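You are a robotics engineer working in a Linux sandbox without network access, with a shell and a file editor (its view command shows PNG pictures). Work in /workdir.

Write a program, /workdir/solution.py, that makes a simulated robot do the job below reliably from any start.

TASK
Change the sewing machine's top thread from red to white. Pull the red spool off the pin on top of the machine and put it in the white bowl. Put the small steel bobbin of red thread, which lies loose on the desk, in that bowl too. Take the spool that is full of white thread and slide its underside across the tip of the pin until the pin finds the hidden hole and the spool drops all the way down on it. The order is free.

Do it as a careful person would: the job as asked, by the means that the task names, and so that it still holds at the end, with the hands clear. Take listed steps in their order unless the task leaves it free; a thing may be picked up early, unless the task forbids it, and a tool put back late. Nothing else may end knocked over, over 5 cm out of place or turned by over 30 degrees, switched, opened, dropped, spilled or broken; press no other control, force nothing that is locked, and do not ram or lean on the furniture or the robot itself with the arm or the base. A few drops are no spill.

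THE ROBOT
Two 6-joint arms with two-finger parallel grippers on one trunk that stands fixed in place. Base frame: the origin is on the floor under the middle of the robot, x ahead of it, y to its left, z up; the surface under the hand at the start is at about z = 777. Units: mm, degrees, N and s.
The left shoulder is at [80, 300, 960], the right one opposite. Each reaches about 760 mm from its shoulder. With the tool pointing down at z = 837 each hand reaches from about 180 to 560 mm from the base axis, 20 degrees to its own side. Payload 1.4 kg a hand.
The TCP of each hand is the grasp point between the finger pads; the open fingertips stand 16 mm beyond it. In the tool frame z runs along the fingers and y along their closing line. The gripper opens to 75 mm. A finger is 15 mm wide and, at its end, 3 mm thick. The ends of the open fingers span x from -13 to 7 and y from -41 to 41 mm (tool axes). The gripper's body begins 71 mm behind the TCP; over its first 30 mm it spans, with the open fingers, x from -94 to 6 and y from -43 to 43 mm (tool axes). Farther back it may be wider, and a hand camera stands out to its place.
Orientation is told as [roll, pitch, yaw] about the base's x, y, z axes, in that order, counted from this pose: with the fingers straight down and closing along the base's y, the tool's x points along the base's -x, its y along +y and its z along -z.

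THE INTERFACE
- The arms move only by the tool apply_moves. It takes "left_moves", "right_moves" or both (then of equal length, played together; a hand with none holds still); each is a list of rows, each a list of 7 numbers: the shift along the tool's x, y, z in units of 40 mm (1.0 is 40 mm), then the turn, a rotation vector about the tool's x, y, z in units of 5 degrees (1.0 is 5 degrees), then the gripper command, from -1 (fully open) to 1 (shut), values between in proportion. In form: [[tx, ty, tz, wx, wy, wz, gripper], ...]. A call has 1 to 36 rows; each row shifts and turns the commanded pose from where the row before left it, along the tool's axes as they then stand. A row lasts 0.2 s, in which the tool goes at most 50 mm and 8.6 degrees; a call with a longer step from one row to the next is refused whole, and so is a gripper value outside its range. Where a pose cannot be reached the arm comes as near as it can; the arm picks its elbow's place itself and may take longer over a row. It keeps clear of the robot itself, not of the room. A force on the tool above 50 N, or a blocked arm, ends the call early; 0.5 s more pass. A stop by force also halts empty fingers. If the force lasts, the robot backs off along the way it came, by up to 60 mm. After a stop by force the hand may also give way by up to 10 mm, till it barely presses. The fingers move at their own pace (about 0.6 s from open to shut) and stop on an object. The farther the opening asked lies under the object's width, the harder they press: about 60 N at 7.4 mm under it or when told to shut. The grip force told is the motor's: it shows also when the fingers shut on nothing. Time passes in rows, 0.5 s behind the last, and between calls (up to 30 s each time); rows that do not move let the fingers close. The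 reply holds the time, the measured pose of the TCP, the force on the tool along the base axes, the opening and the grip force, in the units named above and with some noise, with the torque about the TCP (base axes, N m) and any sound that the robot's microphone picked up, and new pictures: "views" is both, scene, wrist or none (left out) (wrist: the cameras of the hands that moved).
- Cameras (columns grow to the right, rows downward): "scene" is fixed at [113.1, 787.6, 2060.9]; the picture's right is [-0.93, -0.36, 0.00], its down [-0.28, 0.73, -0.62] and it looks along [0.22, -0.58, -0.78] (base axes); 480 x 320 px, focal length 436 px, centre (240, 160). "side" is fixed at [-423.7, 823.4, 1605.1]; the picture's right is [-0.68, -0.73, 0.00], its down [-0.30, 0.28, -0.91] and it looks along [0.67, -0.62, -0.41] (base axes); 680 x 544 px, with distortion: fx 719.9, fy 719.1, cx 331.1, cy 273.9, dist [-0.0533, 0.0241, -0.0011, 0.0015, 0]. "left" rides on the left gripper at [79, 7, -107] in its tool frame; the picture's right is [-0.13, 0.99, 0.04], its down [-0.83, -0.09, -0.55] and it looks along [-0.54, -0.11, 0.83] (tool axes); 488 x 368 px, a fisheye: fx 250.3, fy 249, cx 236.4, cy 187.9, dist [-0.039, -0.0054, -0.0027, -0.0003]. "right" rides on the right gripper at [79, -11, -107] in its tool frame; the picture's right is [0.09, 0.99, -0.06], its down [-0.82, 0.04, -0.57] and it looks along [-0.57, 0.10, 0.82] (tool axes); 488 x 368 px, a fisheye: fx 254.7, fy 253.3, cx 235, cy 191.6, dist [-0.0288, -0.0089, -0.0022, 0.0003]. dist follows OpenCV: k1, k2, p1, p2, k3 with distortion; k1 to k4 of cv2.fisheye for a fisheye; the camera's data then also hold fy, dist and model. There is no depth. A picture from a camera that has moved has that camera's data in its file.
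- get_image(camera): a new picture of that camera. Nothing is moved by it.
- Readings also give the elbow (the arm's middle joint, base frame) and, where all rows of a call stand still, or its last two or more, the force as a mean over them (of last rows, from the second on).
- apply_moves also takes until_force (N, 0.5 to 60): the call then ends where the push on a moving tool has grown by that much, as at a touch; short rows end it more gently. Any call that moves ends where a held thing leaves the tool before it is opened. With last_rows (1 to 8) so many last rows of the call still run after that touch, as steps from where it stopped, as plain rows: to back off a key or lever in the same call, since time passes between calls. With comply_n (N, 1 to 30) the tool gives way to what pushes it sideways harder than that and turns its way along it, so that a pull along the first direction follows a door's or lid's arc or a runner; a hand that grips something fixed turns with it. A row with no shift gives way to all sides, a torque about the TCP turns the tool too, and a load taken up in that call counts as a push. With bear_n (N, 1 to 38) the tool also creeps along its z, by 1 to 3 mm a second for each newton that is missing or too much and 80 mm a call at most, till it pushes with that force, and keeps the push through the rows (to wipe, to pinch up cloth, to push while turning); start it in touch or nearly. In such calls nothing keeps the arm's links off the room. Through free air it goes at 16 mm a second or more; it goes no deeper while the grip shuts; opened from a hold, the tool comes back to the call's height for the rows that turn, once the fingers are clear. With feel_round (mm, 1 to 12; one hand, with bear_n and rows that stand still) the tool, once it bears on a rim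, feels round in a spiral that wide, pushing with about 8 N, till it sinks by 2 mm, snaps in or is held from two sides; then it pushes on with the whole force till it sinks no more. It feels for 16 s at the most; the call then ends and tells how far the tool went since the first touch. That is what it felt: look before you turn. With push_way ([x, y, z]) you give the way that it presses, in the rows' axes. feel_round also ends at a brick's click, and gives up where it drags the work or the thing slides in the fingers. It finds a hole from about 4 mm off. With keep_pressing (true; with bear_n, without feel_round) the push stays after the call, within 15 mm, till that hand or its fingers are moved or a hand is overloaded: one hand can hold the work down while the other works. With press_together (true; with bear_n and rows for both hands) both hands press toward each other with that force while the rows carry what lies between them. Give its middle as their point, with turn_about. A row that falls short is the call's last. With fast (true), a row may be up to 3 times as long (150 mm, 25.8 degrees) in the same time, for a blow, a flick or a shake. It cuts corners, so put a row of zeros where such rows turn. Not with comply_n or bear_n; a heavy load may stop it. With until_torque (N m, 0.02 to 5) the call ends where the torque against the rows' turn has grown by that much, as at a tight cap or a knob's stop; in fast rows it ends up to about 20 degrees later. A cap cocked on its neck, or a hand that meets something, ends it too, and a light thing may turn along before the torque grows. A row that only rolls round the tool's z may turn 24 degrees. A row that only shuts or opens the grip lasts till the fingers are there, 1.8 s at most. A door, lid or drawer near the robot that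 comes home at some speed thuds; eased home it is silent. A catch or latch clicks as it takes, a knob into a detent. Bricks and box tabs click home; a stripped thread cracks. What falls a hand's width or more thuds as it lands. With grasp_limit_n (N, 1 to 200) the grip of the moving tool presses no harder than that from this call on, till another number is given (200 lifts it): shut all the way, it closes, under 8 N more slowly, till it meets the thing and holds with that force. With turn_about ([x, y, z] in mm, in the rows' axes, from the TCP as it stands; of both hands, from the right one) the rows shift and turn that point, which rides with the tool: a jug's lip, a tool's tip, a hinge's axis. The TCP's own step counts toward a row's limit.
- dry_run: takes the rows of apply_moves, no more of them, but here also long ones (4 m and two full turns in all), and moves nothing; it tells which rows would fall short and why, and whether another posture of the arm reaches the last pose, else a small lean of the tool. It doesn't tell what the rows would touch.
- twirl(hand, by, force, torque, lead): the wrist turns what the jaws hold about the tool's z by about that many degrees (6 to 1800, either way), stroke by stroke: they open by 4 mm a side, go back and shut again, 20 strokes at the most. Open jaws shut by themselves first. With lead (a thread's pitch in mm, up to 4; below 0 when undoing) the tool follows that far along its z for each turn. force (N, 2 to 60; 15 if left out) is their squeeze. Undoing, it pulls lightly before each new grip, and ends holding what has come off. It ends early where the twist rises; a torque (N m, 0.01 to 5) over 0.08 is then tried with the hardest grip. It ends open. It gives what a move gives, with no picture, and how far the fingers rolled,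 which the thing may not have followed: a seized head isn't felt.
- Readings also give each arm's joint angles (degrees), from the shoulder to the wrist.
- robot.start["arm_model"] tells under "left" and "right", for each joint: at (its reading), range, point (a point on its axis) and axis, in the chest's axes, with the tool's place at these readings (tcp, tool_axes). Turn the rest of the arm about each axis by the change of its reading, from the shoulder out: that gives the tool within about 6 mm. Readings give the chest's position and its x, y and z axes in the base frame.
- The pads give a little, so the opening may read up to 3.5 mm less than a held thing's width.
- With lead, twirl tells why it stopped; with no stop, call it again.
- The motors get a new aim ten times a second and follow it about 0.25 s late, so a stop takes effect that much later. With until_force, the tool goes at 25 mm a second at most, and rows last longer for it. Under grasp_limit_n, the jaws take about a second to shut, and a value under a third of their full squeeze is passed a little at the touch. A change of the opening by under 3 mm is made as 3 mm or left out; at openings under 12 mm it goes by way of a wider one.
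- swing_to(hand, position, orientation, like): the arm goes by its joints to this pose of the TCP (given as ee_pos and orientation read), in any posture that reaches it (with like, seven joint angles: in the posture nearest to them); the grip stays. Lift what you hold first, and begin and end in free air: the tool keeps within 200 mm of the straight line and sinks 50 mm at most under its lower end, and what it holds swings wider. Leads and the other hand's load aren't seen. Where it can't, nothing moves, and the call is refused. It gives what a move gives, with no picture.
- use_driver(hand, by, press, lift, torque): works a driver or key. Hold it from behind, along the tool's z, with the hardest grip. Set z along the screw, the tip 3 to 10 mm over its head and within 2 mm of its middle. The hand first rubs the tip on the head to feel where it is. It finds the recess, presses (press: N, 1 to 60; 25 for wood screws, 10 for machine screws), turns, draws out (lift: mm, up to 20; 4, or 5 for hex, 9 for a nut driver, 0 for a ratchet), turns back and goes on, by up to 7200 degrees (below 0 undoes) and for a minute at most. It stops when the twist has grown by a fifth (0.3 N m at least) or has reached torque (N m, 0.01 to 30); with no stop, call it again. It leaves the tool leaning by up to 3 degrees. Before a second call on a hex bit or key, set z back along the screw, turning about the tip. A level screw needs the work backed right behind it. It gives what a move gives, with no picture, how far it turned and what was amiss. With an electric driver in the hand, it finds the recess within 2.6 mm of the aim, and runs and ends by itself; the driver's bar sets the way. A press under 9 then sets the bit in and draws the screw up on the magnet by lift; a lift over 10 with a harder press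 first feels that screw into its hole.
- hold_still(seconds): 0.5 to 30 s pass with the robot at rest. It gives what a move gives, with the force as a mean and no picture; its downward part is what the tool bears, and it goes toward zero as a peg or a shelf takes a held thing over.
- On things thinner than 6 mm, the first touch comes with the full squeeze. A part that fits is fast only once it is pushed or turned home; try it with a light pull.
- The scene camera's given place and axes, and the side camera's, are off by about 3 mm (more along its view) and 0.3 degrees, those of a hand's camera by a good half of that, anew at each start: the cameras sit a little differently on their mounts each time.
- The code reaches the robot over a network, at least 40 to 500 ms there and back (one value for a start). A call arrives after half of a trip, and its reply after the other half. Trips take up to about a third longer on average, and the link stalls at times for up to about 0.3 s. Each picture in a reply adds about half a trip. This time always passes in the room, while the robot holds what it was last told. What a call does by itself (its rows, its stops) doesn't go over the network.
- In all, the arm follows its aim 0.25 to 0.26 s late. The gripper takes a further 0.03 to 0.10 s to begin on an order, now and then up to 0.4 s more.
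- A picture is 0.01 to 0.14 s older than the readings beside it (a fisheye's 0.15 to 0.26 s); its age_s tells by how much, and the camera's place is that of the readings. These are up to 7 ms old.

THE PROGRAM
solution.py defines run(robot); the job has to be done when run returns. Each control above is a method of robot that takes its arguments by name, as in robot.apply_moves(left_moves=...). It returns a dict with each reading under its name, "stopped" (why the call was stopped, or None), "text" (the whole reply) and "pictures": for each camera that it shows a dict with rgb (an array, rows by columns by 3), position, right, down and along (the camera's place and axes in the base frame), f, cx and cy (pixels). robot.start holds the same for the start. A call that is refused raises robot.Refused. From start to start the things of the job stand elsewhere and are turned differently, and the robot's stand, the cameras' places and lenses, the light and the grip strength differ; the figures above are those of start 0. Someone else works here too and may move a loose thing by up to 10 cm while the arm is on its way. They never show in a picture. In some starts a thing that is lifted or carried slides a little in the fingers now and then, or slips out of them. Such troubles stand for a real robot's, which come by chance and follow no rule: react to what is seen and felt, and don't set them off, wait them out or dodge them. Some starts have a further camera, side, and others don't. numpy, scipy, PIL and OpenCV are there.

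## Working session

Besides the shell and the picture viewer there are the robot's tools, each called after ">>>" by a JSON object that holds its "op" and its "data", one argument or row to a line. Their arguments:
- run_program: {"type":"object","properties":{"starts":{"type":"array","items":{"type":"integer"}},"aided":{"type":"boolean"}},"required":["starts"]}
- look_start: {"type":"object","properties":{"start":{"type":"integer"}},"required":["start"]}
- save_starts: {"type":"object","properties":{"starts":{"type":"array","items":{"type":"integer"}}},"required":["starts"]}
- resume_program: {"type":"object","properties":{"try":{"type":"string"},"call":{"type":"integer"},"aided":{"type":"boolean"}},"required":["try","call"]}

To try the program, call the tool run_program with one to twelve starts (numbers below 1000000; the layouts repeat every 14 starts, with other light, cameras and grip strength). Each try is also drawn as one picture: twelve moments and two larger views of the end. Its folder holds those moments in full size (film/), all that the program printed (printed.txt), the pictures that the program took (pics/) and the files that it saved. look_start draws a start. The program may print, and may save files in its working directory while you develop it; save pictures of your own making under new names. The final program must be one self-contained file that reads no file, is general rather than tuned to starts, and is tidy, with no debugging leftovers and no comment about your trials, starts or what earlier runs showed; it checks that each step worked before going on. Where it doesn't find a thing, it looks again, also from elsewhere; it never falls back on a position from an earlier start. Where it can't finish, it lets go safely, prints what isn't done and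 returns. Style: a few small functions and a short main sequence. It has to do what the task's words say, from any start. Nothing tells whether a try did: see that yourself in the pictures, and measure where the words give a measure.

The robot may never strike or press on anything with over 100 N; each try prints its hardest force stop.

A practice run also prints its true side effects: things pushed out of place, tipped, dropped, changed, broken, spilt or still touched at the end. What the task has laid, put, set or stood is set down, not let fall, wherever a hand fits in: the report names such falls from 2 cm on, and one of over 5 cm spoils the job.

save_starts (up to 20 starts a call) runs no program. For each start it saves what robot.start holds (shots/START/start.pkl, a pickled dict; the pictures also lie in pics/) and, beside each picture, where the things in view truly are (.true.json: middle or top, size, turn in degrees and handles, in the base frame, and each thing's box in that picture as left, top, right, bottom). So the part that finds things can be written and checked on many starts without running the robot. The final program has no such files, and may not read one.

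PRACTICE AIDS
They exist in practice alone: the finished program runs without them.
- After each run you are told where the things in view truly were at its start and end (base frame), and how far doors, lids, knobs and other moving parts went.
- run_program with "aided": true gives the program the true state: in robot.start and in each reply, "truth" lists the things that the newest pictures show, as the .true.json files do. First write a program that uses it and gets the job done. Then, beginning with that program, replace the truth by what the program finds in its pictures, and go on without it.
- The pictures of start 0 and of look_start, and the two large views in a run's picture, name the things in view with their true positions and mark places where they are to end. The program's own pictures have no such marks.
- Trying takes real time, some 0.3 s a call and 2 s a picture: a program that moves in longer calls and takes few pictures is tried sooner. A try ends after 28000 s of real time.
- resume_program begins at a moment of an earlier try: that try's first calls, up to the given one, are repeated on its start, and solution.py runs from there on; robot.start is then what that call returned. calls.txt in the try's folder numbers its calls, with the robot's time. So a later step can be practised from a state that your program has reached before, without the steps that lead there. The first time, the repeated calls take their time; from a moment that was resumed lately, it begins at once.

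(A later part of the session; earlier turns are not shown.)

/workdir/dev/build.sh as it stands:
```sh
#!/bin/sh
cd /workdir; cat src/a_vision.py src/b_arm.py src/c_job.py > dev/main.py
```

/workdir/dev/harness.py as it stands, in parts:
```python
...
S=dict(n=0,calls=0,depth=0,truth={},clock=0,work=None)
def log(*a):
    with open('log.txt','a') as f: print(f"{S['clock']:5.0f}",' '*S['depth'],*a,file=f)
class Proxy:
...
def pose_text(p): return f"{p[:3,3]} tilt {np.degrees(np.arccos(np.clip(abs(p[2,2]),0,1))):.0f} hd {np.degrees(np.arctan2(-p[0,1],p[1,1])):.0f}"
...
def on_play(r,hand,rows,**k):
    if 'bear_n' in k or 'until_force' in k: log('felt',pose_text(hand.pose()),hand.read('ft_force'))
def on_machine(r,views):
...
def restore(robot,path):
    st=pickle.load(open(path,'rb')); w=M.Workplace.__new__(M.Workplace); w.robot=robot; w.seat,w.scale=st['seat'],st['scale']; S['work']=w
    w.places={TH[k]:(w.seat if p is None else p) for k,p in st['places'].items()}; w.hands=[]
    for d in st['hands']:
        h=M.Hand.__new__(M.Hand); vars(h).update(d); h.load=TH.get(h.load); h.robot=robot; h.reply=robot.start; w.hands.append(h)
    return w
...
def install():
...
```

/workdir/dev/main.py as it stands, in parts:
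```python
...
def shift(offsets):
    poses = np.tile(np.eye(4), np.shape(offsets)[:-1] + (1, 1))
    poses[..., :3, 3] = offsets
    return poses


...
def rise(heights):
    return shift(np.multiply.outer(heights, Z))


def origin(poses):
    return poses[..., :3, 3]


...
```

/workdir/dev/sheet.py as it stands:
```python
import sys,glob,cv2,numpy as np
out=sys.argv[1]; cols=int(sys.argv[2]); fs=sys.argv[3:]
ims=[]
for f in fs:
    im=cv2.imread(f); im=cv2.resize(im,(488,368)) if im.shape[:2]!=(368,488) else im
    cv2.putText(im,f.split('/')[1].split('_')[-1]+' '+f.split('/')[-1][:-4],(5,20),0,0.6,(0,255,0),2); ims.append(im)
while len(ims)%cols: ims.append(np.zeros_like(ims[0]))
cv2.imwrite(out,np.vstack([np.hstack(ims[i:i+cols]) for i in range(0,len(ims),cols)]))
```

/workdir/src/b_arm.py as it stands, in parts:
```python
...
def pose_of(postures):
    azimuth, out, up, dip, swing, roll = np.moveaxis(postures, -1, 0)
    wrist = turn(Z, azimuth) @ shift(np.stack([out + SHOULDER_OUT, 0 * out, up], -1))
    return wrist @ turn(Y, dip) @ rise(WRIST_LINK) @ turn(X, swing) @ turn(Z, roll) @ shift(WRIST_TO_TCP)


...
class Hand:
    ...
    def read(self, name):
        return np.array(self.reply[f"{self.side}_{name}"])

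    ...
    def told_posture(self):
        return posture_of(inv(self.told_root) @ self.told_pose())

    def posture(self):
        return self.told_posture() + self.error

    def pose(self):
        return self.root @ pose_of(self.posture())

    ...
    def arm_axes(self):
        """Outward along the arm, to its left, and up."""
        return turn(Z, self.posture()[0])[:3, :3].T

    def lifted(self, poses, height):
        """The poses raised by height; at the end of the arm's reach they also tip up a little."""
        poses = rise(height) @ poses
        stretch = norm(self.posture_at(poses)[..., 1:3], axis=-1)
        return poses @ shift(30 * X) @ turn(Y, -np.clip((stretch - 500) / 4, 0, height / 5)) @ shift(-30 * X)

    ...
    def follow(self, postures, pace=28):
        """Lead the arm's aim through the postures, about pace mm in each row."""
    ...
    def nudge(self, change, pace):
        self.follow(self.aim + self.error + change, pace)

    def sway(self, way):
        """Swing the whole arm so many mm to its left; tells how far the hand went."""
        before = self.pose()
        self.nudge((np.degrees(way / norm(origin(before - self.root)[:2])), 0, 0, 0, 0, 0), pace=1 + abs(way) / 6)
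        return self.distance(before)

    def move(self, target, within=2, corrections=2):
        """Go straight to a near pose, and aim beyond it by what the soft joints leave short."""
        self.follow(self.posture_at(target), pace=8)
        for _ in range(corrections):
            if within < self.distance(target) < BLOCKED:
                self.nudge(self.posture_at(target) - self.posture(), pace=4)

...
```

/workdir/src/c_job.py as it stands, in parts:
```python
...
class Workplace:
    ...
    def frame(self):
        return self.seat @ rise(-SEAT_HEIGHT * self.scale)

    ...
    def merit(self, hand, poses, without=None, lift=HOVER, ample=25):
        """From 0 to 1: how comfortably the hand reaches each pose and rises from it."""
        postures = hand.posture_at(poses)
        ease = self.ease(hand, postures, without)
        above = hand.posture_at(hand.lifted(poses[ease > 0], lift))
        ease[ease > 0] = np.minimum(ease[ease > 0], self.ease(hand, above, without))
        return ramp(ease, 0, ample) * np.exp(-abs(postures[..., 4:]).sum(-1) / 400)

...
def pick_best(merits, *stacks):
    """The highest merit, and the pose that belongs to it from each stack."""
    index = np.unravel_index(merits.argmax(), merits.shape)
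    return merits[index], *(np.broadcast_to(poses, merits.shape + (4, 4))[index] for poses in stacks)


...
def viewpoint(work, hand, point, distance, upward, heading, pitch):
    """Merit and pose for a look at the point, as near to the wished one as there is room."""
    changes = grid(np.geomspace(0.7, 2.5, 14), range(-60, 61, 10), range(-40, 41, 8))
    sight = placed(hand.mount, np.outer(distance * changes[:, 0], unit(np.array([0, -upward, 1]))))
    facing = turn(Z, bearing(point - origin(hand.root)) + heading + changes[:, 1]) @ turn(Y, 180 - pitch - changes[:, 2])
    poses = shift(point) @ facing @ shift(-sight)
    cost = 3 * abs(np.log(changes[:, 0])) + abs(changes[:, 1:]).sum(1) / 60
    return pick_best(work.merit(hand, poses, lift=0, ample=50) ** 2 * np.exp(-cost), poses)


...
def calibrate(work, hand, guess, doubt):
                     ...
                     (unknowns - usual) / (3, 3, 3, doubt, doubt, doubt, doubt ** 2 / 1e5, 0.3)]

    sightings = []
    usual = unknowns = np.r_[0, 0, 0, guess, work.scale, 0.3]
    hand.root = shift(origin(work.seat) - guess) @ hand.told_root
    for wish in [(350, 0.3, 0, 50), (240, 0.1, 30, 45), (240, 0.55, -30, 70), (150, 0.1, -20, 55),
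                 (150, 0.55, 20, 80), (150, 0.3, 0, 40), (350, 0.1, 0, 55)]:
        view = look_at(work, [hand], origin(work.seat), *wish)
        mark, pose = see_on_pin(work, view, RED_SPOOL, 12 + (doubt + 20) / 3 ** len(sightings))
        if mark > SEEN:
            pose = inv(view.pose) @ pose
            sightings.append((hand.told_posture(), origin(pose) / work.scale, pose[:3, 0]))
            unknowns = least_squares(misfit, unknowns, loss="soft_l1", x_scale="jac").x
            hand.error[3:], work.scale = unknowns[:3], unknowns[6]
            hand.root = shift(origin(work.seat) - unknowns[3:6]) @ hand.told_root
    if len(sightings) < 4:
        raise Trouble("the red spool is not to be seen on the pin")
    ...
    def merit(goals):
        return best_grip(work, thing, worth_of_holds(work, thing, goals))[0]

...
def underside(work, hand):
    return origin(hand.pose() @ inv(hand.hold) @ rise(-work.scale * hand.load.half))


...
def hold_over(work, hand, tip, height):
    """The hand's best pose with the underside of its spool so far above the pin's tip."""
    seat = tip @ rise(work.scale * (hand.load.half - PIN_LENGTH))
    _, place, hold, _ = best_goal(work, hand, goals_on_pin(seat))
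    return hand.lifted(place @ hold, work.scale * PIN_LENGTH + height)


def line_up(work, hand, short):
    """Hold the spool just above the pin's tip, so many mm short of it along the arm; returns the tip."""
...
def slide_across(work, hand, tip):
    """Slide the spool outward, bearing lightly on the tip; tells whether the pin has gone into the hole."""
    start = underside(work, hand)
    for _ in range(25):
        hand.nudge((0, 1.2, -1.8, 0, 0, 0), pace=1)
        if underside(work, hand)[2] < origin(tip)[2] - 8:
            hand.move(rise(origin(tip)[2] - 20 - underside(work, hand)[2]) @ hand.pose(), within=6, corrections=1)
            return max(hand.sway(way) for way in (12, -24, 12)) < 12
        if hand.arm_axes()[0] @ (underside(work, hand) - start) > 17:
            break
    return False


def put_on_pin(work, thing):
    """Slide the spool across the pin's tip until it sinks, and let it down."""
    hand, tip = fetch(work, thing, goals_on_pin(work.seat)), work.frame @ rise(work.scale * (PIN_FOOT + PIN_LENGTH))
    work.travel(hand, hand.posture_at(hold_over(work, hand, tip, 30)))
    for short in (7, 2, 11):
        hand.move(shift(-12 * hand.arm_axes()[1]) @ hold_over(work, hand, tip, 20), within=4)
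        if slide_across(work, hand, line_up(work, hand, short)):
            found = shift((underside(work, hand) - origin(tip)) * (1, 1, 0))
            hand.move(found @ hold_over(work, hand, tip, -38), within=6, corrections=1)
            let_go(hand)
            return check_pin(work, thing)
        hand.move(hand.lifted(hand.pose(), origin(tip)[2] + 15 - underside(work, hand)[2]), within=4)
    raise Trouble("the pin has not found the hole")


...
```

>>> {"op": "run_program", "data": {
  "starts": [1,2,9,13],
  "aided": true
}}

```text
start 1: the program ran to its end; ended at 439 s after 270 calls; force stops 0; side effects: none; picture: runs/018_start1/film.png
truly, at the start (base frame, mm): red thread spool middle [636.0, -1.0, 1031.0], turned -3.0 degrees; button bowl middle [439.0, -257.0, 749.0], turned -74.0 degrees; red bobbin middle [486.0, 80.0, 734.0], turned 24.0 degrees; white thread spool middle [517.0, 265.0, 753.0], turned 44.0 degrees; spool pin top [636.0, -1.0, 1006.0], turned -3.0 degrees; soft tape measure middle [383.0, 363.0, 729.0], its own corners [[354.0, -368.0, 729.0], [427.0, 1093.0, 729.0], [411.0, 1094.0, 729.0], [338.0, -367.0, 729.0]], 100% lying open; start button middle [582.0, 252.0, 894.0], slid to -0.0 (shut 0.0, open 3.0); bobbin cover middle [573.0, 251.0, 799.0], slid to 0.0 (shut 0.0, open 31.0); needle bar middle [642.0, 246.0, 864.0], slid to 0.1 (shut 0.0, open 27.0); presser foot middle [655.0, 247.0, 831.0], slid to 7.8 (shut 0.0, open 8.0); blue test strip middle [524.0, 484.0, 729.0], its own corners [[447.0, 436.0, 729.0], [603.0, 443.0, 729.0], [601.0, 530.0, 729.0], [445.0, 523.0, 729.0]], 100% lying open; presser foot lever middle [654.0, 173.0, 897.0], turned to 38.0 degrees (shut 0.0, open 38.0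); sewing machine middle [632.0, 116.0, 892.0], turned -93.0 degrees; hand wheel middle [622.0, -87.0, 951.0], turned to 0.0 degrees (shut 0.0, open 360.0); speed slider middle [538.0, 23.0, 772.0], slid to 0.0 (shut 0.0, open 39.0); stitch length dial middle [551.0, -4.0, 860.0], turned to -20.0 degrees (shut -60.0, open 60.0)
truly, at the end (base frame, mm): red thread spool middle [434.0, -250.0, 747.0], turned -61.0 degrees; button bowl middle [439.0, -258.0, 749.0], turned -74.0 degrees; red bobbin middle [460.0, -261.0, 741.0], turned -13.0 degrees; white thread spool middle [636.0, -1.0, 1031.0], turned 78.0 degrees; spool pin top [636.0, -1.0, 1006.0], turned -3.0 degrees; needle bar middle [642.0, 246.0, 864.0], slid to 0.1 (shut 0.0, open 27.0); bobbin cover middle [573.0, 251.0, 799.0], slid to 0.0 (shut 0.0, open 31.0); hand wheel middle [622.0, -87.0, 951.0], turned to 0.0 degrees (shut 0.0, open 360.0); soft tape measure middle [383.0, 363.0, 729.0], its own corners [[354.0, -368.0, 729.0], [427.0, 1093.0, 729.0], [411.0, 1094.0, 729.0], [338.0, -367.0, 729.0]], 100% lying open; presser foot middle [655.0, 247.0, 831.0], slid to 7.8 (shut 0.0, open 8.0); stitch pattern dial middle [551.0, -4.0, 935.0], turned to -35.0 degrees (shut -35.0, open 35.0); sewing machine middle [632.0, 116.0, 892.0], turned -93.0 degrees; blue test strip middle [524.0, 484.0, 729.0], its own corners [[447.0, 436.0, 729.0], [603.0, 443.0, 729.0], [601.0, 530.0, 729.0], [445.0, 523.0, 729.0]], 100% lying open
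truly, parts that move: start button slides from 0 (shut) to 3 (open) mm: -0 at the start, -0 to -0 on the way, -0 at the end; bobbin cover slides from 0 (shut) to 31 (open) mm: 0 at the start, 0 to 0 on the way, 0 at the end; needle bar slides from 0 (shut) to 27 (open) mm: 0.1 at the start, 0.1 to 0.1 on the way, 0.1 at the end; presser foot slides from 0 (shut) to 8 (open) mm: 7.8 at the start, 7.8 to 7.8 on the way, 7.8 at the end; presser foot lever turns from 0 (shut) to 38 (open) degrees: 38 at the start, 37.9 to 38 on the way, 37.9 at the end; hand wheel turns from 0 (shut) to 360 (open) degrees: 0 at the start, 0 to 0 on the way, 0 at the end; speed slider slides from 0 (shut) to 39 (open) mm: 0 at the start, 0 to 0 on the way, 0 at the end; stitch length dial turns from -60 (shut) to 60 (open) degrees: -20 at the start, -20 to -20 on the way, -20 at the end
[True, True, True]

start 2: the program ran to its end; ended at 330 s after 170 calls; force stops 0; side effects: none; picture: runs/018_start2/film.png
truly, at the start (base frame, mm): red thread spool middle [605.0, 77.0, 1062.0], turned 0.0 degrees; button bowl middle [432.0, -214.0, 773.0], turned -70.0 degrees; red bobbin middle [364.0, 123.0, 758.0], turned 23.0 degrees; white thread spool middle [404.0, 198.0, 777.0], turned -23.0 degrees; spool pin top [605.0, 77.0, 1037.0], turned 0.0 degrees; soft tape measure middle [323.0, 435.0, 753.0], its own corners [[338.0, -315.0, 753.0], [325.0, 1185.0, 753.0], [309.0, 1185.0, 753.0], [322.0, -315.0, 753.0]], 100% lying open; bobbin cover middle [525.0, 332.0, 825.0], slid to 0.0 (shut 0.0, open 32.0); start button middle [534.0, 334.0, 922.0], slid to -0.0 (shut 0.0, open 3.0); reverse button middle [534.0, 334.0, 962.0], slid to -0.0 (shut 0.0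, open 3.0); needle bar middle [596.0, 331.0, 891.0], slid to 0.1 (shut 0.0, open 28.0); speed slider middle [503.0, 96.0, 797.0], slid to 0.0 (shut 0.0, open 40.0); presser foot middle [609.0, 332.0, 858.0], slid to 8.0 (shut 0.0, open 8.0); sewing machine middle [594.0, 197.0, 920.0], turned -90.0 degrees; stitch length dial middle [518.0, 69.0, 887.0], turned to -20.0 degrees (shut -60.0, open 60.0); stitch pattern dial middle [518.0, 69.0, 964.0], turned to -35.0 degrees (shut -35.0, open 35.0); blue test strip middle [461.0, 567.0, 753.0], its own corners [[385.0, 514.0, 753.0], [544.0, 530.0, 753.0], [537.0, 619.0, 753.0], [378.0, 603.0, 753.0]], 100% lying open
truly, at the end (base frame, mm): red thread spool middle [420.0, -219.0, 778.0], turned -45.0 degrees; button bowl middle [428.0, -215.0, 773.0], turned -70.0 degrees; red bobbin middle [450.0, -211.0, 765.0], turned -20.0 degrees; white thread spool middle [605.0, 77.0, 1062.0], turned -32.0 degrees; spool pin top [605.0, 77.0, 1037.0], turned 0.0 degrees; reverse button middle [534.0, 334.0, 962.0], slid to -0.0 (shut 0.0, open 3.0); start button middle [534.0, 334.0, 922.0], slid to -0.0 (shut 0.0, open 3.0); needle bar middle [596.0, 331.0, 891.0], slid to 0.1 (shut 0.0, open 28.0); bobbin cover middle [525.0, 332.0, 825.0], slid to 0.0 (shut 0.0, open 32.0); stitch pattern dial middle [518.0, 69.0, 964.0], turned to -35.0 degrees (shut -35.0, open 35.0); presser foot middle [609.0, 332.0, 858.0], slid to 8.0 (shut 0.0, open 8.0); sewing machine middle [594.0, 197.0, 920.0], turned -90.0 degrees; stitch length dial middle [518.0, 69.0, 887.0], turned to -20.0 degrees (shut -60.0, open 60.0); soft tape measure middle [323.0, 435.0, 753.0], its own corners [[338.0, -315.0, 753.0], [325.0, 1185.0, 753.0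], [309.0, 1185.0, 753.0], [322.0, -315.0, 753.0]], 100% lying open; hand wheel middle [595.0, -11.0, 980.0], turned to -0.0 degrees (shut 0.0, open 360.0); speed slider middle [503.0, 96.0, 797.0], slid to 0.0 (shut 0.0, open 40.0)
truly, parts that move: bobbin cover slides from 0 (shut) to 32 (open) mm: 0 at the start, 0 to 0 on the way, 0 at the end; start button slides from 0 (shut) to 3 (open) mm: -0 at the start, -0 to -0 on the way, -0 at the end; reverse button slides from 0 (shut) to 3 (open) mm: -0 at the start, -0 to -0 on the way, -0 at the end; needle bar slides from 0 (shut) to 28 (open) mm: 0.1 at the start, 0.1 to 0.1 on the way, 0.1 at the end; speed slider slides from 0 (shut) to 40 (open) mm: 0 at the start, 0 to 0 on the way, 0 at the end; presser foot slides from 0 (shut) to 8 (open) mm: 8 at the start, 8 to 8 on the way, 8 at the end; stitch length dial turns from -60 (shut) to 60 (open) degrees: -20 at the start, -20 to -20 on the way, -20 at the end; stitch pattern dial turns from -35 (shut) to 35 (open) degrees: -35 at the start, -35 to -35 on the way, -35 at the end
[True, True, True]

start 9: the program ran to its end; ended at 456 s after 273 calls; force stops 0; side effects: none; picture: runs/018_start9/film.png
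truly, at the start (base frame, mm): red thread spool middle [744.0, 297.0, 1112.0], turned 39.0 degrees; button bowl middle [795.0, 59.0, 810.0], turned 82.0 degrees; red bobbin middle [617.0, 88.0, 794.0], turned -86.0 degrees; white thread spool middle [527.0, 296.0, 814.0], turned 40.0 degrees; spool pin top [744.0, 297.0, 1086.0], turned 39.0 degrees; soft tape measure middle [281.0, 403.0, 789.0], its own corners [[785.0, -196.0, 789.0], [-210.0, 1012.0, 789.0], [-223.0, 1001.0, 789.0], [772.0, -206.0, 789.0]], 100% lying open; bobbin cover middle [512.0, 451.0, 864.0], slid to 0.0 (shut 0.0, open 33.0); start button middle [518.0, 459.0, 966.0], slid to -0.0 (shut 0.0, open 3.0); reverse button middle [518.0, 459.0, 1007.0], slid to -0.0 (shut 0.0, open 3.0); speed slider middle [648.0, 246.0, 835.0], slid to 0.0 (shut 0.0, open 42.0); needle bar middle [570.0, 498.0, 933.0], slid to 0.1 (shut 0.0, open 29.0); presser foot middle [580.0, 507.0, 898.0], slid to 8.3 (shut 0.0, open 8.0); sewing machine middle [656.0, 387.0, 963.0], turned -51.0 degrees; presser foot lever middle [632.0, 449.0, 969.0], turned to 38.0 degrees (shut 0.0, open 38.0); stitch length dial middle [678.0, 234.0, 929.0], turned to -20.0 degrees (shut -60.0, open 60.0); stitch pattern dial middle [678.0, 234.0, 1009.0], turned to -35.0 degrees (shut -35.0, open 35.0)
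truly, at the end (base frame, mm): red thread spool middle [801.0, 58.0, 808.0], turned 151.0 degrees; button bowl middle [795.0, 59.0, 810.0], turned 82.0 degrees; red bobbin middle [819.0, 39.0, 806.0], turned 166.0 degrees; white thread spool middle [742.0, 296.0, 1112.0], turned -24.0 degrees; spool pin top [744.0, 297.0, 1086.0], turned 39.0 degrees; reverse button middle [518.0, 459.0, 1007.0], slid to -0.0 (shut 0.0, open 3.0); start button middle [518.0, 459.0, 966.0], slid to -0.0 (shut 0.0, open 3.0); bobbin cover middle [512.0, 451.0, 864.0], slid to 0.0 (shut 0.0, open 33.0); stitch pattern dial middle [678.0, 234.0, 1009.0], turned to -35.0 degrees (shut -35.0, open 35.0); sewing machine middle [656.0, 387.0, 963.0], turned -51.0 degrees; soft tape measure middle [281.0, 403.0, 789.0], its own corners [[785.0, -196.0, 789.0], [-210.0, 1012.0, 789.0], [-223.0, 1001.0, 789.0], [772.0, -206.0, 789.0]], 100% lying open; stitch length dial middle [678.0, 234.0, 929.0], turned to -20.0 degrees (shut -60.0, open 60.0); speed slider middle [648.0, 246.0, 835.0], slid to 0.0 (shut 0.0, open 42.0); blue test strip middle [306.0, 601.0, 789.0], its own corners [[279.0, 508.0, 789.0], [398.0, 625.0, 789.0], [333.0, 692.0, 789.0], [215.0, 575.0, 789.0]], 100% lying open
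truly, parts that move: bobbin cover slides from 0 (shut) to 33 (open) mm: 0 at the start, 0 to 0 on the way, 0 at the end; start button slides from 0 (shut) to 3 (open) mm: -0 at the start, -0 to -0 on the way, -0 at the end; reverse button slides from 0 (shut) to 3 (open) mm: -0 at the start, -0 to -0 on the way, -0 at the end; speed slider slides from 0 (shut) to 42 (open) mm: 0 at the start, 0 to 0 on the way, 0 at the end; needle bar slides from 0 (shut) to 29 (open) mm: 0.1 at the start, 0.1 to 0.1 on the way, 0.1 at the end; presser foot slides from 0 (shut) to 8 (open) mm: 8.3 at the start, 8.3 to 8.3 on the way, 8.3 at the end; presser foot lever turns from 0 (shut) to 38 (open) degrees: 38 at the start, 38 to 38 on the way, 38 at the end; stitch length dial turns from -60 (shut) to 60 (open) degrees: -20 at the start, -20 to -20 on the way, -20 at the end
Trying again: the bobbin is no longer there
Trying again: the bowl is no longer there
Trying again: the bowl is no longer there
Trying again: the bowl is no longer there
Trying again: the bowl is no longer there
Trying again: the red spool is no longer there
[False, True, True]

start 13: the program ran to its end; ended at 67 s after 33 calls; force stops 0; side effects: none; picture: runs/018_start13/film.png
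truly, at the start (base frame, mm): red thread spool middle [762.0, -191.0, 1121.0], turned -7.0 degrees; button bowl middle [604.0, -430.0, 813.0], turned 46.0 degrees; red bobbin middle [552.0, -130.0, 797.0], turned 111.0 degrees; white thread spool middle [625.0, -77.0, 817.0], turned 94.0 degrees; spool pin top [762.0, -191.0, 1094.0], turned -7.0 degrees; soft tape measure middle [513.0, 224.0, 791.0], its own corners [[428.0, -570.0, 791.0], [615.0, 1017.0, 791.0], [598.0, 1019.0, 791.0], [411.0, -568.0, 791.0]], 100% lying open; stitch length dial middle [669.0, -188.0, 934.0], turned to -20.0 degrees (shut -60.0, open 60.0); speed slider middle [657.0, -158.0, 838.0], slid to 0.0 (shut 0.0, open 43.0); blue test strip middle [677.0, 346.0, 791.0], its own corners [[589.0, 300.0, 791.0], [760.0, 295.0, 791.0], [764.0, 390.0, 791.0], [594.0, 395.0, 791.0]], 100% lying open; stitch pattern dial middle [669.0, -188.0, 1016.0], turned to -35.0 degrees (shut -35.0, open 35.0); hand wheel middle [741.0, -284.0, 1033.0], turned to 0.0 degrees (shut 0.0, open 360.0); bobbin cover middle [713.0, 88.0, 868.0], slid to 0.0 (shut 0.0, open 34.0); start button middle [722.0, 89.0, 972.0], slid to -0.0 (shut 0.0, open 3.0); reverse button middle [722.0, 89.0, 1014.0], slid to -0.0 (shut 0.0, open 3.0); sewing machine middle [767.0, -63.0, 969.0], turned -97.0 degrees
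truly, at the end (base frame, mm): red thread spool middle [762.0, -191.0, 1121.0], turned -7.0 degrees; button bowl middle [604.0, -430.0, 813.0], turned 46.0 degrees; red bobbin middle [552.0, -130.0, 797.0], turned 111.0 degrees; white thread spool middle [625.0, -77.0, 817.0], turned 94.0 degrees; spool pin top [762.0, -191.0, 1094.0], turned -7.0 degrees; stitch pattern dial middle [669.0, -188.0, 1016.0], turned to -35.0 degrees (shut -35.0, open 35.0); reverse button middle [722.0, 89.0, 1014.0], slid to -0.0 (shut 0.0, open 3.0); stitch length dial middle [669.0, -188.0, 934.0], turned to -20.0 degrees (shut -60.0, open 60.0); sewing machine middle [767.0, -63.0, 969.0], turned -97.0 degrees; start button middle [722.0, 89.0, 972.0], slid to -0.0 (shut 0.0, open 3.0); presser foot lever middle [795.0, -2.0, 975.0], turned to 38.0 degrees (shut 0.0, open 38.0); speed slider middle [657.0, -158.0, 838.0], slid to 0.0 (shut 0.0, open 43.0); hand wheel middle [741.0, -284.0, 1033.0], turned to 0.0 degrees (shut 0.0, open 360.0); needle bar middle [788.0, 78.0, 938.0], slid to 0.1 (shut 0.0, open 30.0); bobbin cover middle [713.0, 88.0, 868.0], slid to 0.0 (shut 0.0, open 34.0); presser foot middle [801.0, 78.0, 903.0], slid to 8.5 (shut 0.0, open 9.0)
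truly, parts that move: stitch length dial turns from -60 (shut) to 60 (open) degrees: -20 at the start, -20 to -20 on the way, -20 at the end; speed slider slides from 0 (shut) to 43 (open) mm: 0 at the start, 0 to 0 on the way, 0 at the end; stitch pattern dial turns from -35 (shut) to 35 (open) degrees: -35 at the start, -35 to -35 on the way, -35 at the end; hand wheel turns from 0 (shut) to 360 (open) degrees: 0 at the start, 0 to 0 on the way, 0 at the end; bobbin cover slides from 0 (shut) to 34 (open) mm: 0 at the start, 0 to 0 on the way, 0 at the end; start button slides from 0 (shut) to 3 (open) mm: -0 at the start, -0 to -0 on the way, -0 at the end; reverse button slides from 0 (shut) to 3 (open) mm: -0 at the start, -0 to -0 on the way, -0 at the end; presser foot lever turns from 0 (shut) to 38 (open) degrees: 38 at the start, 38 to 38 on the way, 38 at the end
o be seen on the pin")
main.Trouble: the red spool is not to be seen on the pin
```

```bash
cd /workdir; head -22 runs/018_start13/log.txt | sed 's/  */ /g' | cut -c1-130; for s in 1 2 9; do echo == $s; awk '/STATE/{f=1} f' runs/018_start$s/log.txt | grep "STATE\|slid\|white\|move" | grep -v recover | sed 's/  */ /g' | cut -c1-250 | head -24; done
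```

```text
 8 machine [ 762.8 -192.1 1123.6] tilt 0 hd -10 scale 1.059 true [762.0, -191.0, 1121.0] -7.0
 8 calibrate right
 18 fit v1 red spool 0.66 off [-13.3 15.3 23.5] turn 0.5 dist 382
 21 fit v2 red spool 0.67 off [ 5.9 -5.1 1.2] turn -0.7 dist 271
 26 fit v3 red spool 0.67 off [-2.6 4. 0.2] turn 0.8 dist 254
 28 fit v4 red spool 0.67 off [3. 2.4 2.1] turn 0.5 dist 254
 33 fit v5 red spool 0.67 off [0.7 3.5 0.2] turn -0.6 dist 175
 38 fit v6 red spool 0.67 off [-3.2 3.7 1.2] turn -0.1 dist 193
 41 fit v7 red spool 0.66 off [2.2 4.8 0.4] turn -0.8 dist 364
 41 calibrated right [2.9 3.1 0.1] spool [ 754.4 -204.5 1123.9] scale 1.059
 41 calibrate left
 49 fit v8 red spool 0.51 off [-24.1 42. -42. ] turn 0.1 dist 406
 51 fit v9 red spool 0.42 off [-5.8 12.6 14.7] turn -0.7 dist 355
 54 fit v10 red spool 0.36 off [-4.8 4.2 20.6] turn 0.7 dist 264
 58 fit v11 red spool 0.25 off [-9. 3.9 2.9] turn 0.1 dist 313
 61 fit v12 red spool 0.32 off [-2.4 12.6 8.2] turn -1.8 dist 266
 64 fit v13 red spool 0.66 off [-5.8 10.8 -1.4] turn -0.9 dist 383
 66 fit v14 red spool 0.49 off [-3.8 8.1 7. ] turn -0.6 dist 371
 66 TROUBLE calibrate the red spool is not to be seen on the pin
 66 Traceback (most recent call last):
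 File "/workdir/dev/harness.py", line 90, in run
 try: M.run(Proxy(robot))
== 1
 305 STATE line_up 157
 305 fit v39 white spool 0.45 off [ 1.9 -0.3 0.9] turn -1.8 dist 137
 309 move l [ 622.1 -10.4 1083.8] tilt 69 hd -33 err [ 0.3 1.2 -3.5] F [ 1.6 -0.7 -1.6] gap 23.7
 313 slide from [-6.2 0.6 2.5] true centre [-2.2 -0. 75. ] 3 posture [-27.6 407.7 266.1 111.6 3.8 2.2]
 334 slid False -6,0,3 -6,1,2 -5,1,4 -5,1,4 -4,1,5 -3,1,5 -3,0,6 -1,1,3 1,1,1 2,1,1 3,1,1 4,1,1 6,0,0 7,1,0 9,1,0 11,1,0 13,1,-5 [-2.9 2.2 0.1]
 338 move l [ 641.7 -9.9 1087.6] tilt 71 hd -32 err [ 1. -1.7 -6.7] F [ 2.4 -1.3 -1.1] gap 23.7
 340 move l [ 623.2 -16.4 1092.7] tilt 69 hd -36 err [-0.2 -0.3 0.8] F [ 7.7 -4. 2.6] gap 23.7
 340 STATE line_up 190
 340 fit v44 white spool 0.44 off [-0.6 -0.2 -0.6] turn 0.3 dist 137
 344 move l [ 623.4 -11.1 1083.6] tilt 70 hd -34 err [-0.4 0.4 -1.3] F [ 5. -3. 1.5] gap 23.7
 348 slide from [-4.3 -0.1 2.7] true centre [-0.4 -1.3 76. ] 2 posture [-27.5 407.8 263.9 110.8 4.5 2.6]
 370 move l [ 641.5 -10.7 1059. ] tilt 71 hd -33 err [ 1.2 -0.9 -6.5] F [ 3.2 -1.8 2.3] gap 23.7
 375 slid False -4,0,2 -4,0,2 -4,0,2 -3,0,3 -3,0,3 -2,1,4 0,1,7 1,1,5 2,1,0 4,1,-1 5,1,0 7,1,0 7,1,-1 9,1,-1 10,0,-1 13,1,-12 14,0,-27 14,10,-28 14,-9,-27 14,-2,-28 [-10. 4.4 -3.3]
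 376 move l [ 641.5 -13.7 1088.2] tilt 70 hd -33 err [ 2.3 -2.1 2.2] F [-7.2 3.5 -4.5] gap 23.7
 379 move l [ 623.7 -16.5 1093.3] tilt 70 hd -36 err [ 0.7 -0. 1.4] F [ 8. -3.4 2.9] gap 23.7
 379 STATE line_up 225
 379 fit v49 white spool 0.44 off [-0.3 0.3 0.1] turn -0.1 dist 136
 383 move l [ 618.7 -9.1 1083.7] tilt 69 hd -34 err [ 0.3 -0.4 -4.3] F [ 0.2 -0.5 -1. ] gap 23.7
 386 slide from [-10.2 0.1 0.9] true centre [-6.7 -0.1 74. ] 3 posture [-27.2 403.9 264.1 111.4 5.2 2.8]
 412 move l [ 631. -5.3 1059. ] tilt 68 hd -33 err [-0.9 0.3 -7.3] F [-0.2 -2.1 4.7] gap 23.7
 416 slid True -10,1,2 -10,1,4 -9,1,5 -9,1,5 -9,0,4 -7,1,4 -6,1,2 -5,0,0 -4,1,-2 -2,1,-3 -1,0,-4 -1,0,-6 -1,-1,-6 -1,-1,-7 -1,-1,-7 -1,-1,-7 -1,0,-8 0,0,-8 0,0,-8 -2,-1,-27 -2,1,-28 -2,-4,-28 -2,-1,-28 [-0.7 1. 3.6]
 417 move l [ 628.3 -4.7 1035.1] tilt 69 hd -36 err [ 0.2 -1.4 2.4] F [ 4.9 -2.2 6.2] gap 23.7
 423 move l [ 628.2 -6.8 1101.6] tilt 69 hd -36 err [ 4. -2.1 -21.4] F [13.7 -6.8 5. ] gap 39.8
 429 fit v53 white spool 0.43 off [-2.2 2.3 1.1] turn -0.9 dist 171
== 2
 262 STATE line_up 126
 262 fit v34 white spool 0.43 off [ 6.6 -0.7 -2.3] turn 5.6 dist 148
 266 move l [ 591.8 -0.7 1109.2] tilt 58 hd -22 err [-0.3 0.5 0.5] F [ 2.9 -1.9 1.6] gap 25.6
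 268 slide from [-7.9 0. 7.9] true centre [-8.5 -0.2 82. ] 8 posture [-21.8 363.1 335.5 121.6 -0.1 -0.9]
 293 move l [ 600.3 4.1 1084.4] tilt 58 hd -21 err [-1.3 -1.5 -5.2] F [ 9.7 -3.6 5.5] gap 25.6
 298 slid True -8,1,5 -7,0,4 -7,1,4 -6,1,3 -5,1,2 -4,1,2 -3,1,2 -2,-1,2 -2,1,2 -2,0,1 -1,0,-2 -1,0,-2 -1,0,-2 -1,1,-2 -1,0,-2 -1,0,-4 0,0,-7 0,-1,-10 -1,1,-26 -1,-6,-26 -2,-2,-26 [-6.5 2.5 -4.7]
 301 move l [ 598.9 3.3 1061.9] tilt 57 hd -23 err [ 1.2 -1. 9.6] F [ 3.9 -1.7 7.8] gap 25.6
 308 move l [ 598.3 3.2 1135.5] tilt 62 hd -23 err [-1.1 0.5 2.5] F [-0.4 -0.1 1.4] gap 41.6
 320 fit v37 white spool 0.32 off [-2.6 0.6 0.4] turn -1.0 dist 158
 323 move r [ 586.9 -20.7 1159.8] tilt 80 hd 43 err [ 0.6 1.1 -6.8] F [-3.9 -1.5 -5.2] gap 51.6
== 9
 399 STATE line_up 231
 399 fit v70 white spool 0.46 off [ 3.8 -0.5 2.9] turn -3.9 dist 140
 404 move l [ 726.8 283.3 1179.3] tilt 87 hd -4 err [ 0.2 1. -4. ] F [5.6 0.4 1.3] gap 25.4
 406 slide from [-7.1 0.1 -1.3] true centre [-14. 1.2 77. ] 6 posture [ 0.7 415.2 271.5 93.6 4.5 -0.1]
 429 move l [ 738. 290.6 1155.5] tilt 88 hd -4 err [ 1. -1.1 -3. ] F [-0.7 -0.4 -2. ] gap 25.4
 434 slid True -7,1,-1 -7,0,-1 -6,0,-2 -6,0,-1 -6,0,-2 -6,0,-2 -6,0,-1 -5,1,-1 -4,1,0 -3,0,-2 -3,0,0 -1,0,-2 -1,0,-2 0,0,-2 1,0,-2 3,0,-2 4,0,-7 5,0,-11 6,-1,-23 5,1,-23 5,-6,-22 5,-2,-22 [ 5.7 -0.2 0.9]
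 436 move l [ 742.9 287.8 1133.2] tilt 79 hd -3 err [-2.5 -2.5 4.3] F [ 2.7 -0.6 0.8] gap 25.4
 443 move l [ 735.9 286. 1187.7] tilt 89 hd -2 err [-1. -0.4 2.9] F [ 4.5 -0.7 1.7] gap 41.4
 450 fit v73 white spool 0.29 off [ 5.1 0.4 -3.1] turn -0.3 dist 176
 452 move l [ 693.4 267.9 1206.4] tilt 86 hd 19 err [-2.2 -2.8 -7.3] F [-12.8 2.7 -7.5] gap 52.4
```

```bash
cd /workdir && sed -n 2,10p runs/016_start13/log.txt | sed 's/  */ /g' | cut -c1-130; grep -h calibrated runs/01[68]*/log.txt | sed 's/  */ /g; s/spool.*//; s/.*calibrated//' | tr '\n' ' '; tail -14 runs/018_start1/calls.txt | cut -c1-150 | head -6; python3 dev/sheet.py dev/s.png 3 runs/018_start13/o_0{08,11,13}.png
```

```text
 8 calibrate left
 20 fit v1 red spool 0.74 off [ -6.5 38.9 -45.7] turn -1.0 dist 398
 24 fit v2 red spool 0.37 off [ 1.8 29.4 28.5] turn 2.2 dist 315
 27 fit v3 red spool 0.56 off [-6.2 33.3 19.6] turn 0.4 dist 288
 31 fit v4 red spool 0.35 off [-1.2 8.1 -0.3] turn -2.2 dist 314
 34 fit v5 red spool 0.50 off [ 3.7 17.8 11.8] turn -2.4 dist 274
 38 fit v6 red spool 0.67 off [-7.4 17.8 0.1] turn -1.5 dist 391
 40 fit v7 red spool 0.62 off [-4.7 12.6 -1.1] turn -0.1 dist 374
 40 calibrated left [-10. 0.9 0.4] spool [ 767.8 -188.8 1154.7] scale 1.087
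 left [ 2.1 -1.6 0.2]   right [-2.6 -0.4 1.3]   left [ 2.4 1.3 -1.3]   right [-0.4 1.6 -0.5]   left [ 2.7 -0.6 -1.6]   left [-10. 0.9 0.4]   right [ 2.3 2.6 -0. ]   right [-1. 1.2 2.8]   left [-1.9 1.8 0.3]   right [-0.1 2.5 0. ]   left [ 2.1 1.5 -1. ]   right [2.9 3.1 0.1]   left [ 1.4 -0.5 0.7]   right [-1.6 1.3 2.3]   left [-2.3 1.4 0.4]  257 414.6 s apply_moves
258 416.0 s apply_moves
259 417.3 s apply_moves
260 418.3 s apply_moves
261 419.7 s apply_moves
262 422.0 s apply_moves
```

View /workdir/dev/s.png

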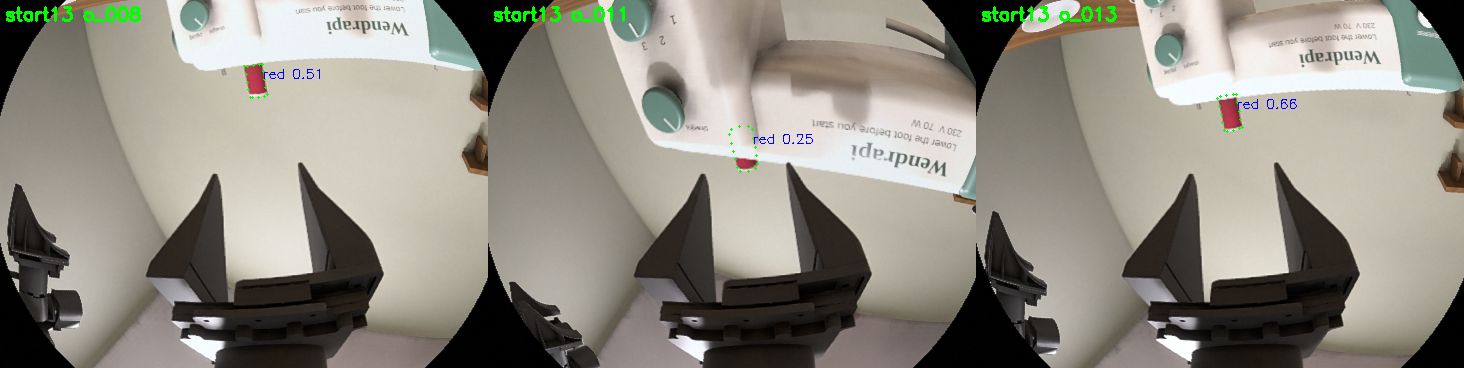

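```bash
cd /workdir && python3 - <<'E'
c=open('src/c_job.py').read()
c=c.replace('''    return pick_best(work.merit(hand, poses, lift=0, ample=50) ** 2 * np.exp(-cost), poses)''','''    from_above = origin(poses @ hand.mount)[:, 2] > point[2] - 15
    return pick_best(work.merit(hand, poses, lift=0, ample=50) ** 2 * np.exp(-cost) * from_above, poses)''')
c=c.replace("12 + (doubt + 20) / 3 ** len(sightings)","12 + 70 / 3 ** len(sightings)").replace("< 880:","< 790:")
old=c[c.index('    start = underside(work, hand)'):c.index('def put_on_pin')]
new='''    hand.follow(hand.posture() - (0, 0, 22, 0, 0, 0), pace=1.2)
    for _ in range(20):
        ahead, _, height = hand.arm_axes() @ (underside(work, hand) - origin(tip))
        if height < -6:
            hand.move(rise(-20 - height) @ hand.pose(), within=8, corrections=1)
            return max(hand.sway(way) for way in (12, -24, 12)) < 13
        if ahead > 9:
            break
        hand.nudge((0, 1.2, -1.2, 0, 0, 0), pace=1)
    return False


'''
c=c.replace(old,new).replace("for short in (7, 2, 11)","for short in (8, 12, 3)")
open('src/c_job.py','w').write(c)
h=open('dev/harness.py').read()
h=h.replace('''    if 'bear_n' in k or 'until_force' in k: log('felt',pose_text(hand.pose()),hand.read('ft_force'))''','''    with open('trace.txt','a') as f: print(S['calls'],f"{S['clock']:.0f}",hand.side[0],len(rows),'aim',hand.aim,'lag',hand.aim-hand.told_posture(),'tcp',hand.arm_axes()@M.origin(M.pose_of(hand.aim)-M.pose_of(hand.told_posture())),'F',hand.arm_axes()@hand.read('ft_force'),file=f)''')
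open('dev/harness.py','w').write(h)
E
sh dev/build.sh
cat > dev/exp_slide.py <<'E'
"""Repeats line_up + slide from a saved state."""
import harness as H, main as M, numpy as np
def go(robot,path,n=5):
    H.install()
    for x in robot.start.get('truth') or []: H.S['truth'][x['name']]=x
    w=H.restore(H.Proxy(robot),path); h=[h for h in w.hands if h.load][0]; tip=w.frame@M.rise(w.scale*332)
    for i in range(n):
        M.slide_across(w,h,M.line_up(w,h,8))
        h.move(h.lifted(h.pose(),tip[2,3]+15-M.underside(w,h)[2]),within=4)
        h.move(M.shift(-12*h.arm_axes()[1])@M.hold_over(w,h,tip,20),within=4)
    M.put_on_pin(w,M.WHITE_SPOOL)
E
cat > solution.py <<'E'
import sys
sys.path.insert(0, '/workdir/dev')
from exp_slide import go
def run(robot): go(robot,'/workdir/runs/018_start1/state_157.pkl')
E
```

```text
(no output)
```

>>> {"op": "resume_program", "data": {
  "try": "018_start1",
  "call": 157,
  "aided": true
}}

```text
start 1: the program ran to its end; ended at 479 s after 157 calls; force stops 0; side effects: the hand isn't clear of spool white; picture: runs/019_start1/film.png
truly, at the start (base frame, mm): red thread spool middle [636.0, -1.0, 1031.0], turned -3.0 degrees; button bowl middle [439.0, -257.0, 749.0], turned -74.0 degrees; red bobbin middle [486.0, 80.0, 734.0], turned 24.0 degrees; white thread spool middle [517.0, 265.0, 753.0], turned 44.0 degrees; spool pin top [636.0, -1.0, 1006.0], turned -3.0 degrees; soft tape measure middle [383.0, 363.0, 729.0], its own corners [[354.0, -368.0, 729.0], [427.0, 1093.0, 729.0], [411.0, 1094.0, 729.0], [338.0, -367.0, 729.0]], 100% lying open; start button middle [582.0, 252.0, 894.0], slid to -0.0 (shut 0.0, open 3.0); bobbin cover middle [573.0, 251.0, 799.0], slid to 0.0 (shut 0.0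, open 31.0); needle bar middle [642.0, 246.0, 864.0], slid to 0.1 (shut 0.0, open 27.0); presser foot middle [655.0, 247.0, 831.0], slid to 7.8 (shut 0.0, open 8.0); blue test strip middle [524.0, 484.0, 729.0], its own corners [[447.0, 436.0, 729.0], [603.0, 443.0, 729.0], [601.0, 530.0, 729.0], [445.0, 523.0, 729.0]], 100% lying open; presser foot lever middle [654.0, 173.0, 897.0], turned to 38.0 degrees (shut 0.0, open 38.0); sewing machine middle [632.0, 116.0, 892.0], turned -93.0 degrees; hand wheel middle [622.0, -87.0, 951.0], turned to 0.0 degrees (shut 0.0, open 360.0); speed slider middle [538.0, 23.0, 772.0], slid to 0.0 (shut 0.0, open 39.0); stitch length dial middle [551.0, -4.0, 860.0], turned to -20.0 degrees (shut -60.0, open 60.0)
truly, at the end (base frame, mm): red thread spool middle [434.0, -250.0, 747.0], turned -61.0 degrees; button bowl middle [439.0, -258.0, 749.0], turned -74.0 degrees; red bobbin middle [460.0, -261.0, 741.0], turned -13.0 degrees; white thread spool middle [635.0, -1.0, 1031.0], turned 76.0 degrees; spool pin top [636.0, -1.0, 1006.0], turned -3.0 degrees; stitch pattern dial middle [551.0, -4.0, 935.0], turned to -35.0 degrees (shut -35.0, open 35.0); hand wheel middle [622.0, -87.0, 951.0], turned to -0.0 degrees (shut 0.0, open 360.0); stitch length dial middle [551.0, -4.0, 860.0], turned to -20.0 degrees (shut -60.0, open 60.0); sewing machine middle [632.0, 116.0, 892.0], turned -93.0 degrees; speed slider middle [538.0, 23.0, 772.0], slid to 0.0 (shut 0.0, open 39.0); sewing machine power switch middle [589.0, -73.0, 758.0], slid to 0.0 (shut 0.0, open 10.0); needle bar middle [642.0, 246.0, 864.0], slid to 0.1 (shut 0.0, open 27.0); presser foot middle [655.0, 247.0, 831.0], slid to 7.8 (shut 0.0, open 8.0); bobbin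 cover middle [573.0, 251.0, 799.0], slid to 0.0 (shut 0.0, open 31.0); sewing machine cord middle [745.0, -229.0, 760.0]
truly, parts that move: start button slides from 0 (shut) to 3 (open) mm: -0 at the start, -0 to -0 on the way, -0 at the end; bobbin cover slides from 0 (shut) to 31 (open) mm: 0 at the start, 0 to 0 on the way, 0 at the end; needle bar slides from 0 (shut) to 27 (open) mm: 0.1 at the start, 0.1 to 0.1 on the way, 0.1 at the end; presser foot slides from 0 (shut) to 8 (open) mm: 7.8 at the start, 7.8 to 7.8 on the way, 7.8 at the end; presser foot lever turns from 0 (shut) to 38 (open) degrees: 38 at the start, 37.9 to 38 on the way, 37.9 at the end; hand wheel turns from 0 (shut) to 360 (open) degrees: 0 at the start, 0 to 0 on the way, -0 at the end; speed slider slides from 0 (shut) to 39 (open) mm: 0 at the start, 0 to 0 on the way, 0 at the end; stitch length dial turns from -60 (shut) to 60 (open) degrees: -20 at the start, -20 to -20 on the way, -20 at the end
```

```bash
cd /workdir && d=$(ls -d runs/* | tail -1); grep "slid\|TROUBLE\|Error" $d/log.txt | sed 's/  */ /g; s/posture.*//' | cut -c1-250; tail -12 $d/trace.txt | sed 's/  */ /g'
```

```text
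 313 slide from [-7.7 -0.7 4.1] true centre [-3.5 -1.9 77. ] 3 
 324 slid True -4,2,-18 -4,-6,-18 -4,-2,-19 [ 3.7 -2.2 3.5]
 334 slide from [-5.8 -0.6 0.1] true centre [-1.3 -1.8 74. ] 3 
 345 slid True -4,2,-19 -4,-6,-19 -4,-2,-17 [ 3.7 -2.8 2. ]
 360 slide from [-6.3 0.6 0.1] true centre [-3.6 0.4 74. ] 3 
 371 slid True -4,3,-19 -3,-4,-22 -3,0,-22 [ 8. -4.1 2.2]
 388 slide from [-8.7 -0.3 0.7] true centre [-5.8 0.3 74. ] 2 
 400 slid True -2,4,-19 -2,-4,-21 -2,0,-20 [ 1.1 -1.2 1. ]
 414 slide from [-6.3 -0.3 -0.4] true centre [-3.6 0.4 74. ] 3 
 426 slid True -2,4,-18 -2,-4,-19 -2,0,-19 [-0.3 -1. 0. ]
 448 slide from [-10.7 0.6 1.2] true centre [-8.1 0.3 74. ] 3 
 464 slid True -4,3,-1 -4,3,-2 -4,2,-2 -3,2,-12 -3,5,-17 -2,-3,-19 -3,2,-20 [ 2.7 -1.4 2.6]
145 460 l 4 aim [-26.2 405.3 236.4 107.6 3.9 3.3] lag [ 0.5 -0.6 -2.9 -0.1 -1.2 0.1] tcp [-0.1 8.9 -2.7] F [ 1.7 -1.5 -0.1]
146 462 l 5 aim [-28.4 405.3 236.4 107.6 3.9 3.3] lag [-0.7 -0.9 -1.5 -0.1 -0. -0.1] tcp [-0.9 -7.8 -1.2] F [5.3 1.2 3.4]
147 464 l 4 aim [-27.3 405.3 236.4 107.6 3.9 3.3] lag [ 0. -1. -1.2 -0.3 0.1 -0.2] tcp [-0.5 -0.2 -0.2] F [ 3. -0. 2.6]
148 465 l 4 aim [-26.5 410. 217.7 109. 6.9 4.3] lag [-0. 1.4 -8.4 0.5 -0.2 0. ] tcp [ 0.5 0.4 -10.1] F [7.4 0.1 2.9]
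149 466 l 3 aim [-26.6 411.4 209.3 109.5 6.7 4.3] lag [-0. 2. -7.4 0.7 -0.3 -0.1] tcp [ 0.5 0.5 -10.2] F [ 1.7 -0.7 2.2]
150 467 l 2 aim [-26.5 409.3 216.7 108.7 6.9 4.4] lag [-0. 0.1 -0.3 -0. -0.1 -0. ] tcp [ 0.1 0.2 -0.3] F [-5.9 -0.2 -2.8]
151 469 l 3 aim [-26.5 409.3 216.7 108.7 6.9 4.4] lag [-0. 0.1 -0.3 -0. -0.1 -0. ] tcp [ 0.1 0.2 -0.3] F [-5.3 -0.4 -2.5]
152 471 l 8 aim [-26.5 409.2 279. 108.7 7.1 4.4] lag [ 0.1 0.9 -5. 0.3 0.1 0. ] tcp [ 0.2 0.7 -6.1] F [-11.3 0.5 -5.1]
153 472 l 2 aim [-26.5 410.1 274.1 109.1 7.1 4.4] lag [-0. -1. -2.5 -0.4 0. 0. ] tcp [-0.2 -0.1 -1. ] F [-11.5 -1.4 -4.4]
154 473 l 1 aim [-26.4 411.1 276.6 109.5 7.1 4.4] lag [ 0. 1.1 -5. 0.2 0. 0. ] tcp [ 0.7 0.2 -5.8] F [-11. -0.2 -6.5]
155 474 l 3 aim [-26.4 411.1 276.6 109.5 7.1 4.4] lag [ 0. 1. -4.6 0.3 0. 0. ] tcp [ 0.4 0.3 -5.7] F [ 0.9 -0.4 1.8]
156 479 l 15 aim [-36.4 402.4 246.1 114.6 -26.8 -11.1] lag [ 0.1 2.9 -3.5 -0.5 -0.7 -0.5] tcp [ 3.3 2.7 -1.7] F [-11.6 -0.8 -3.7]
```

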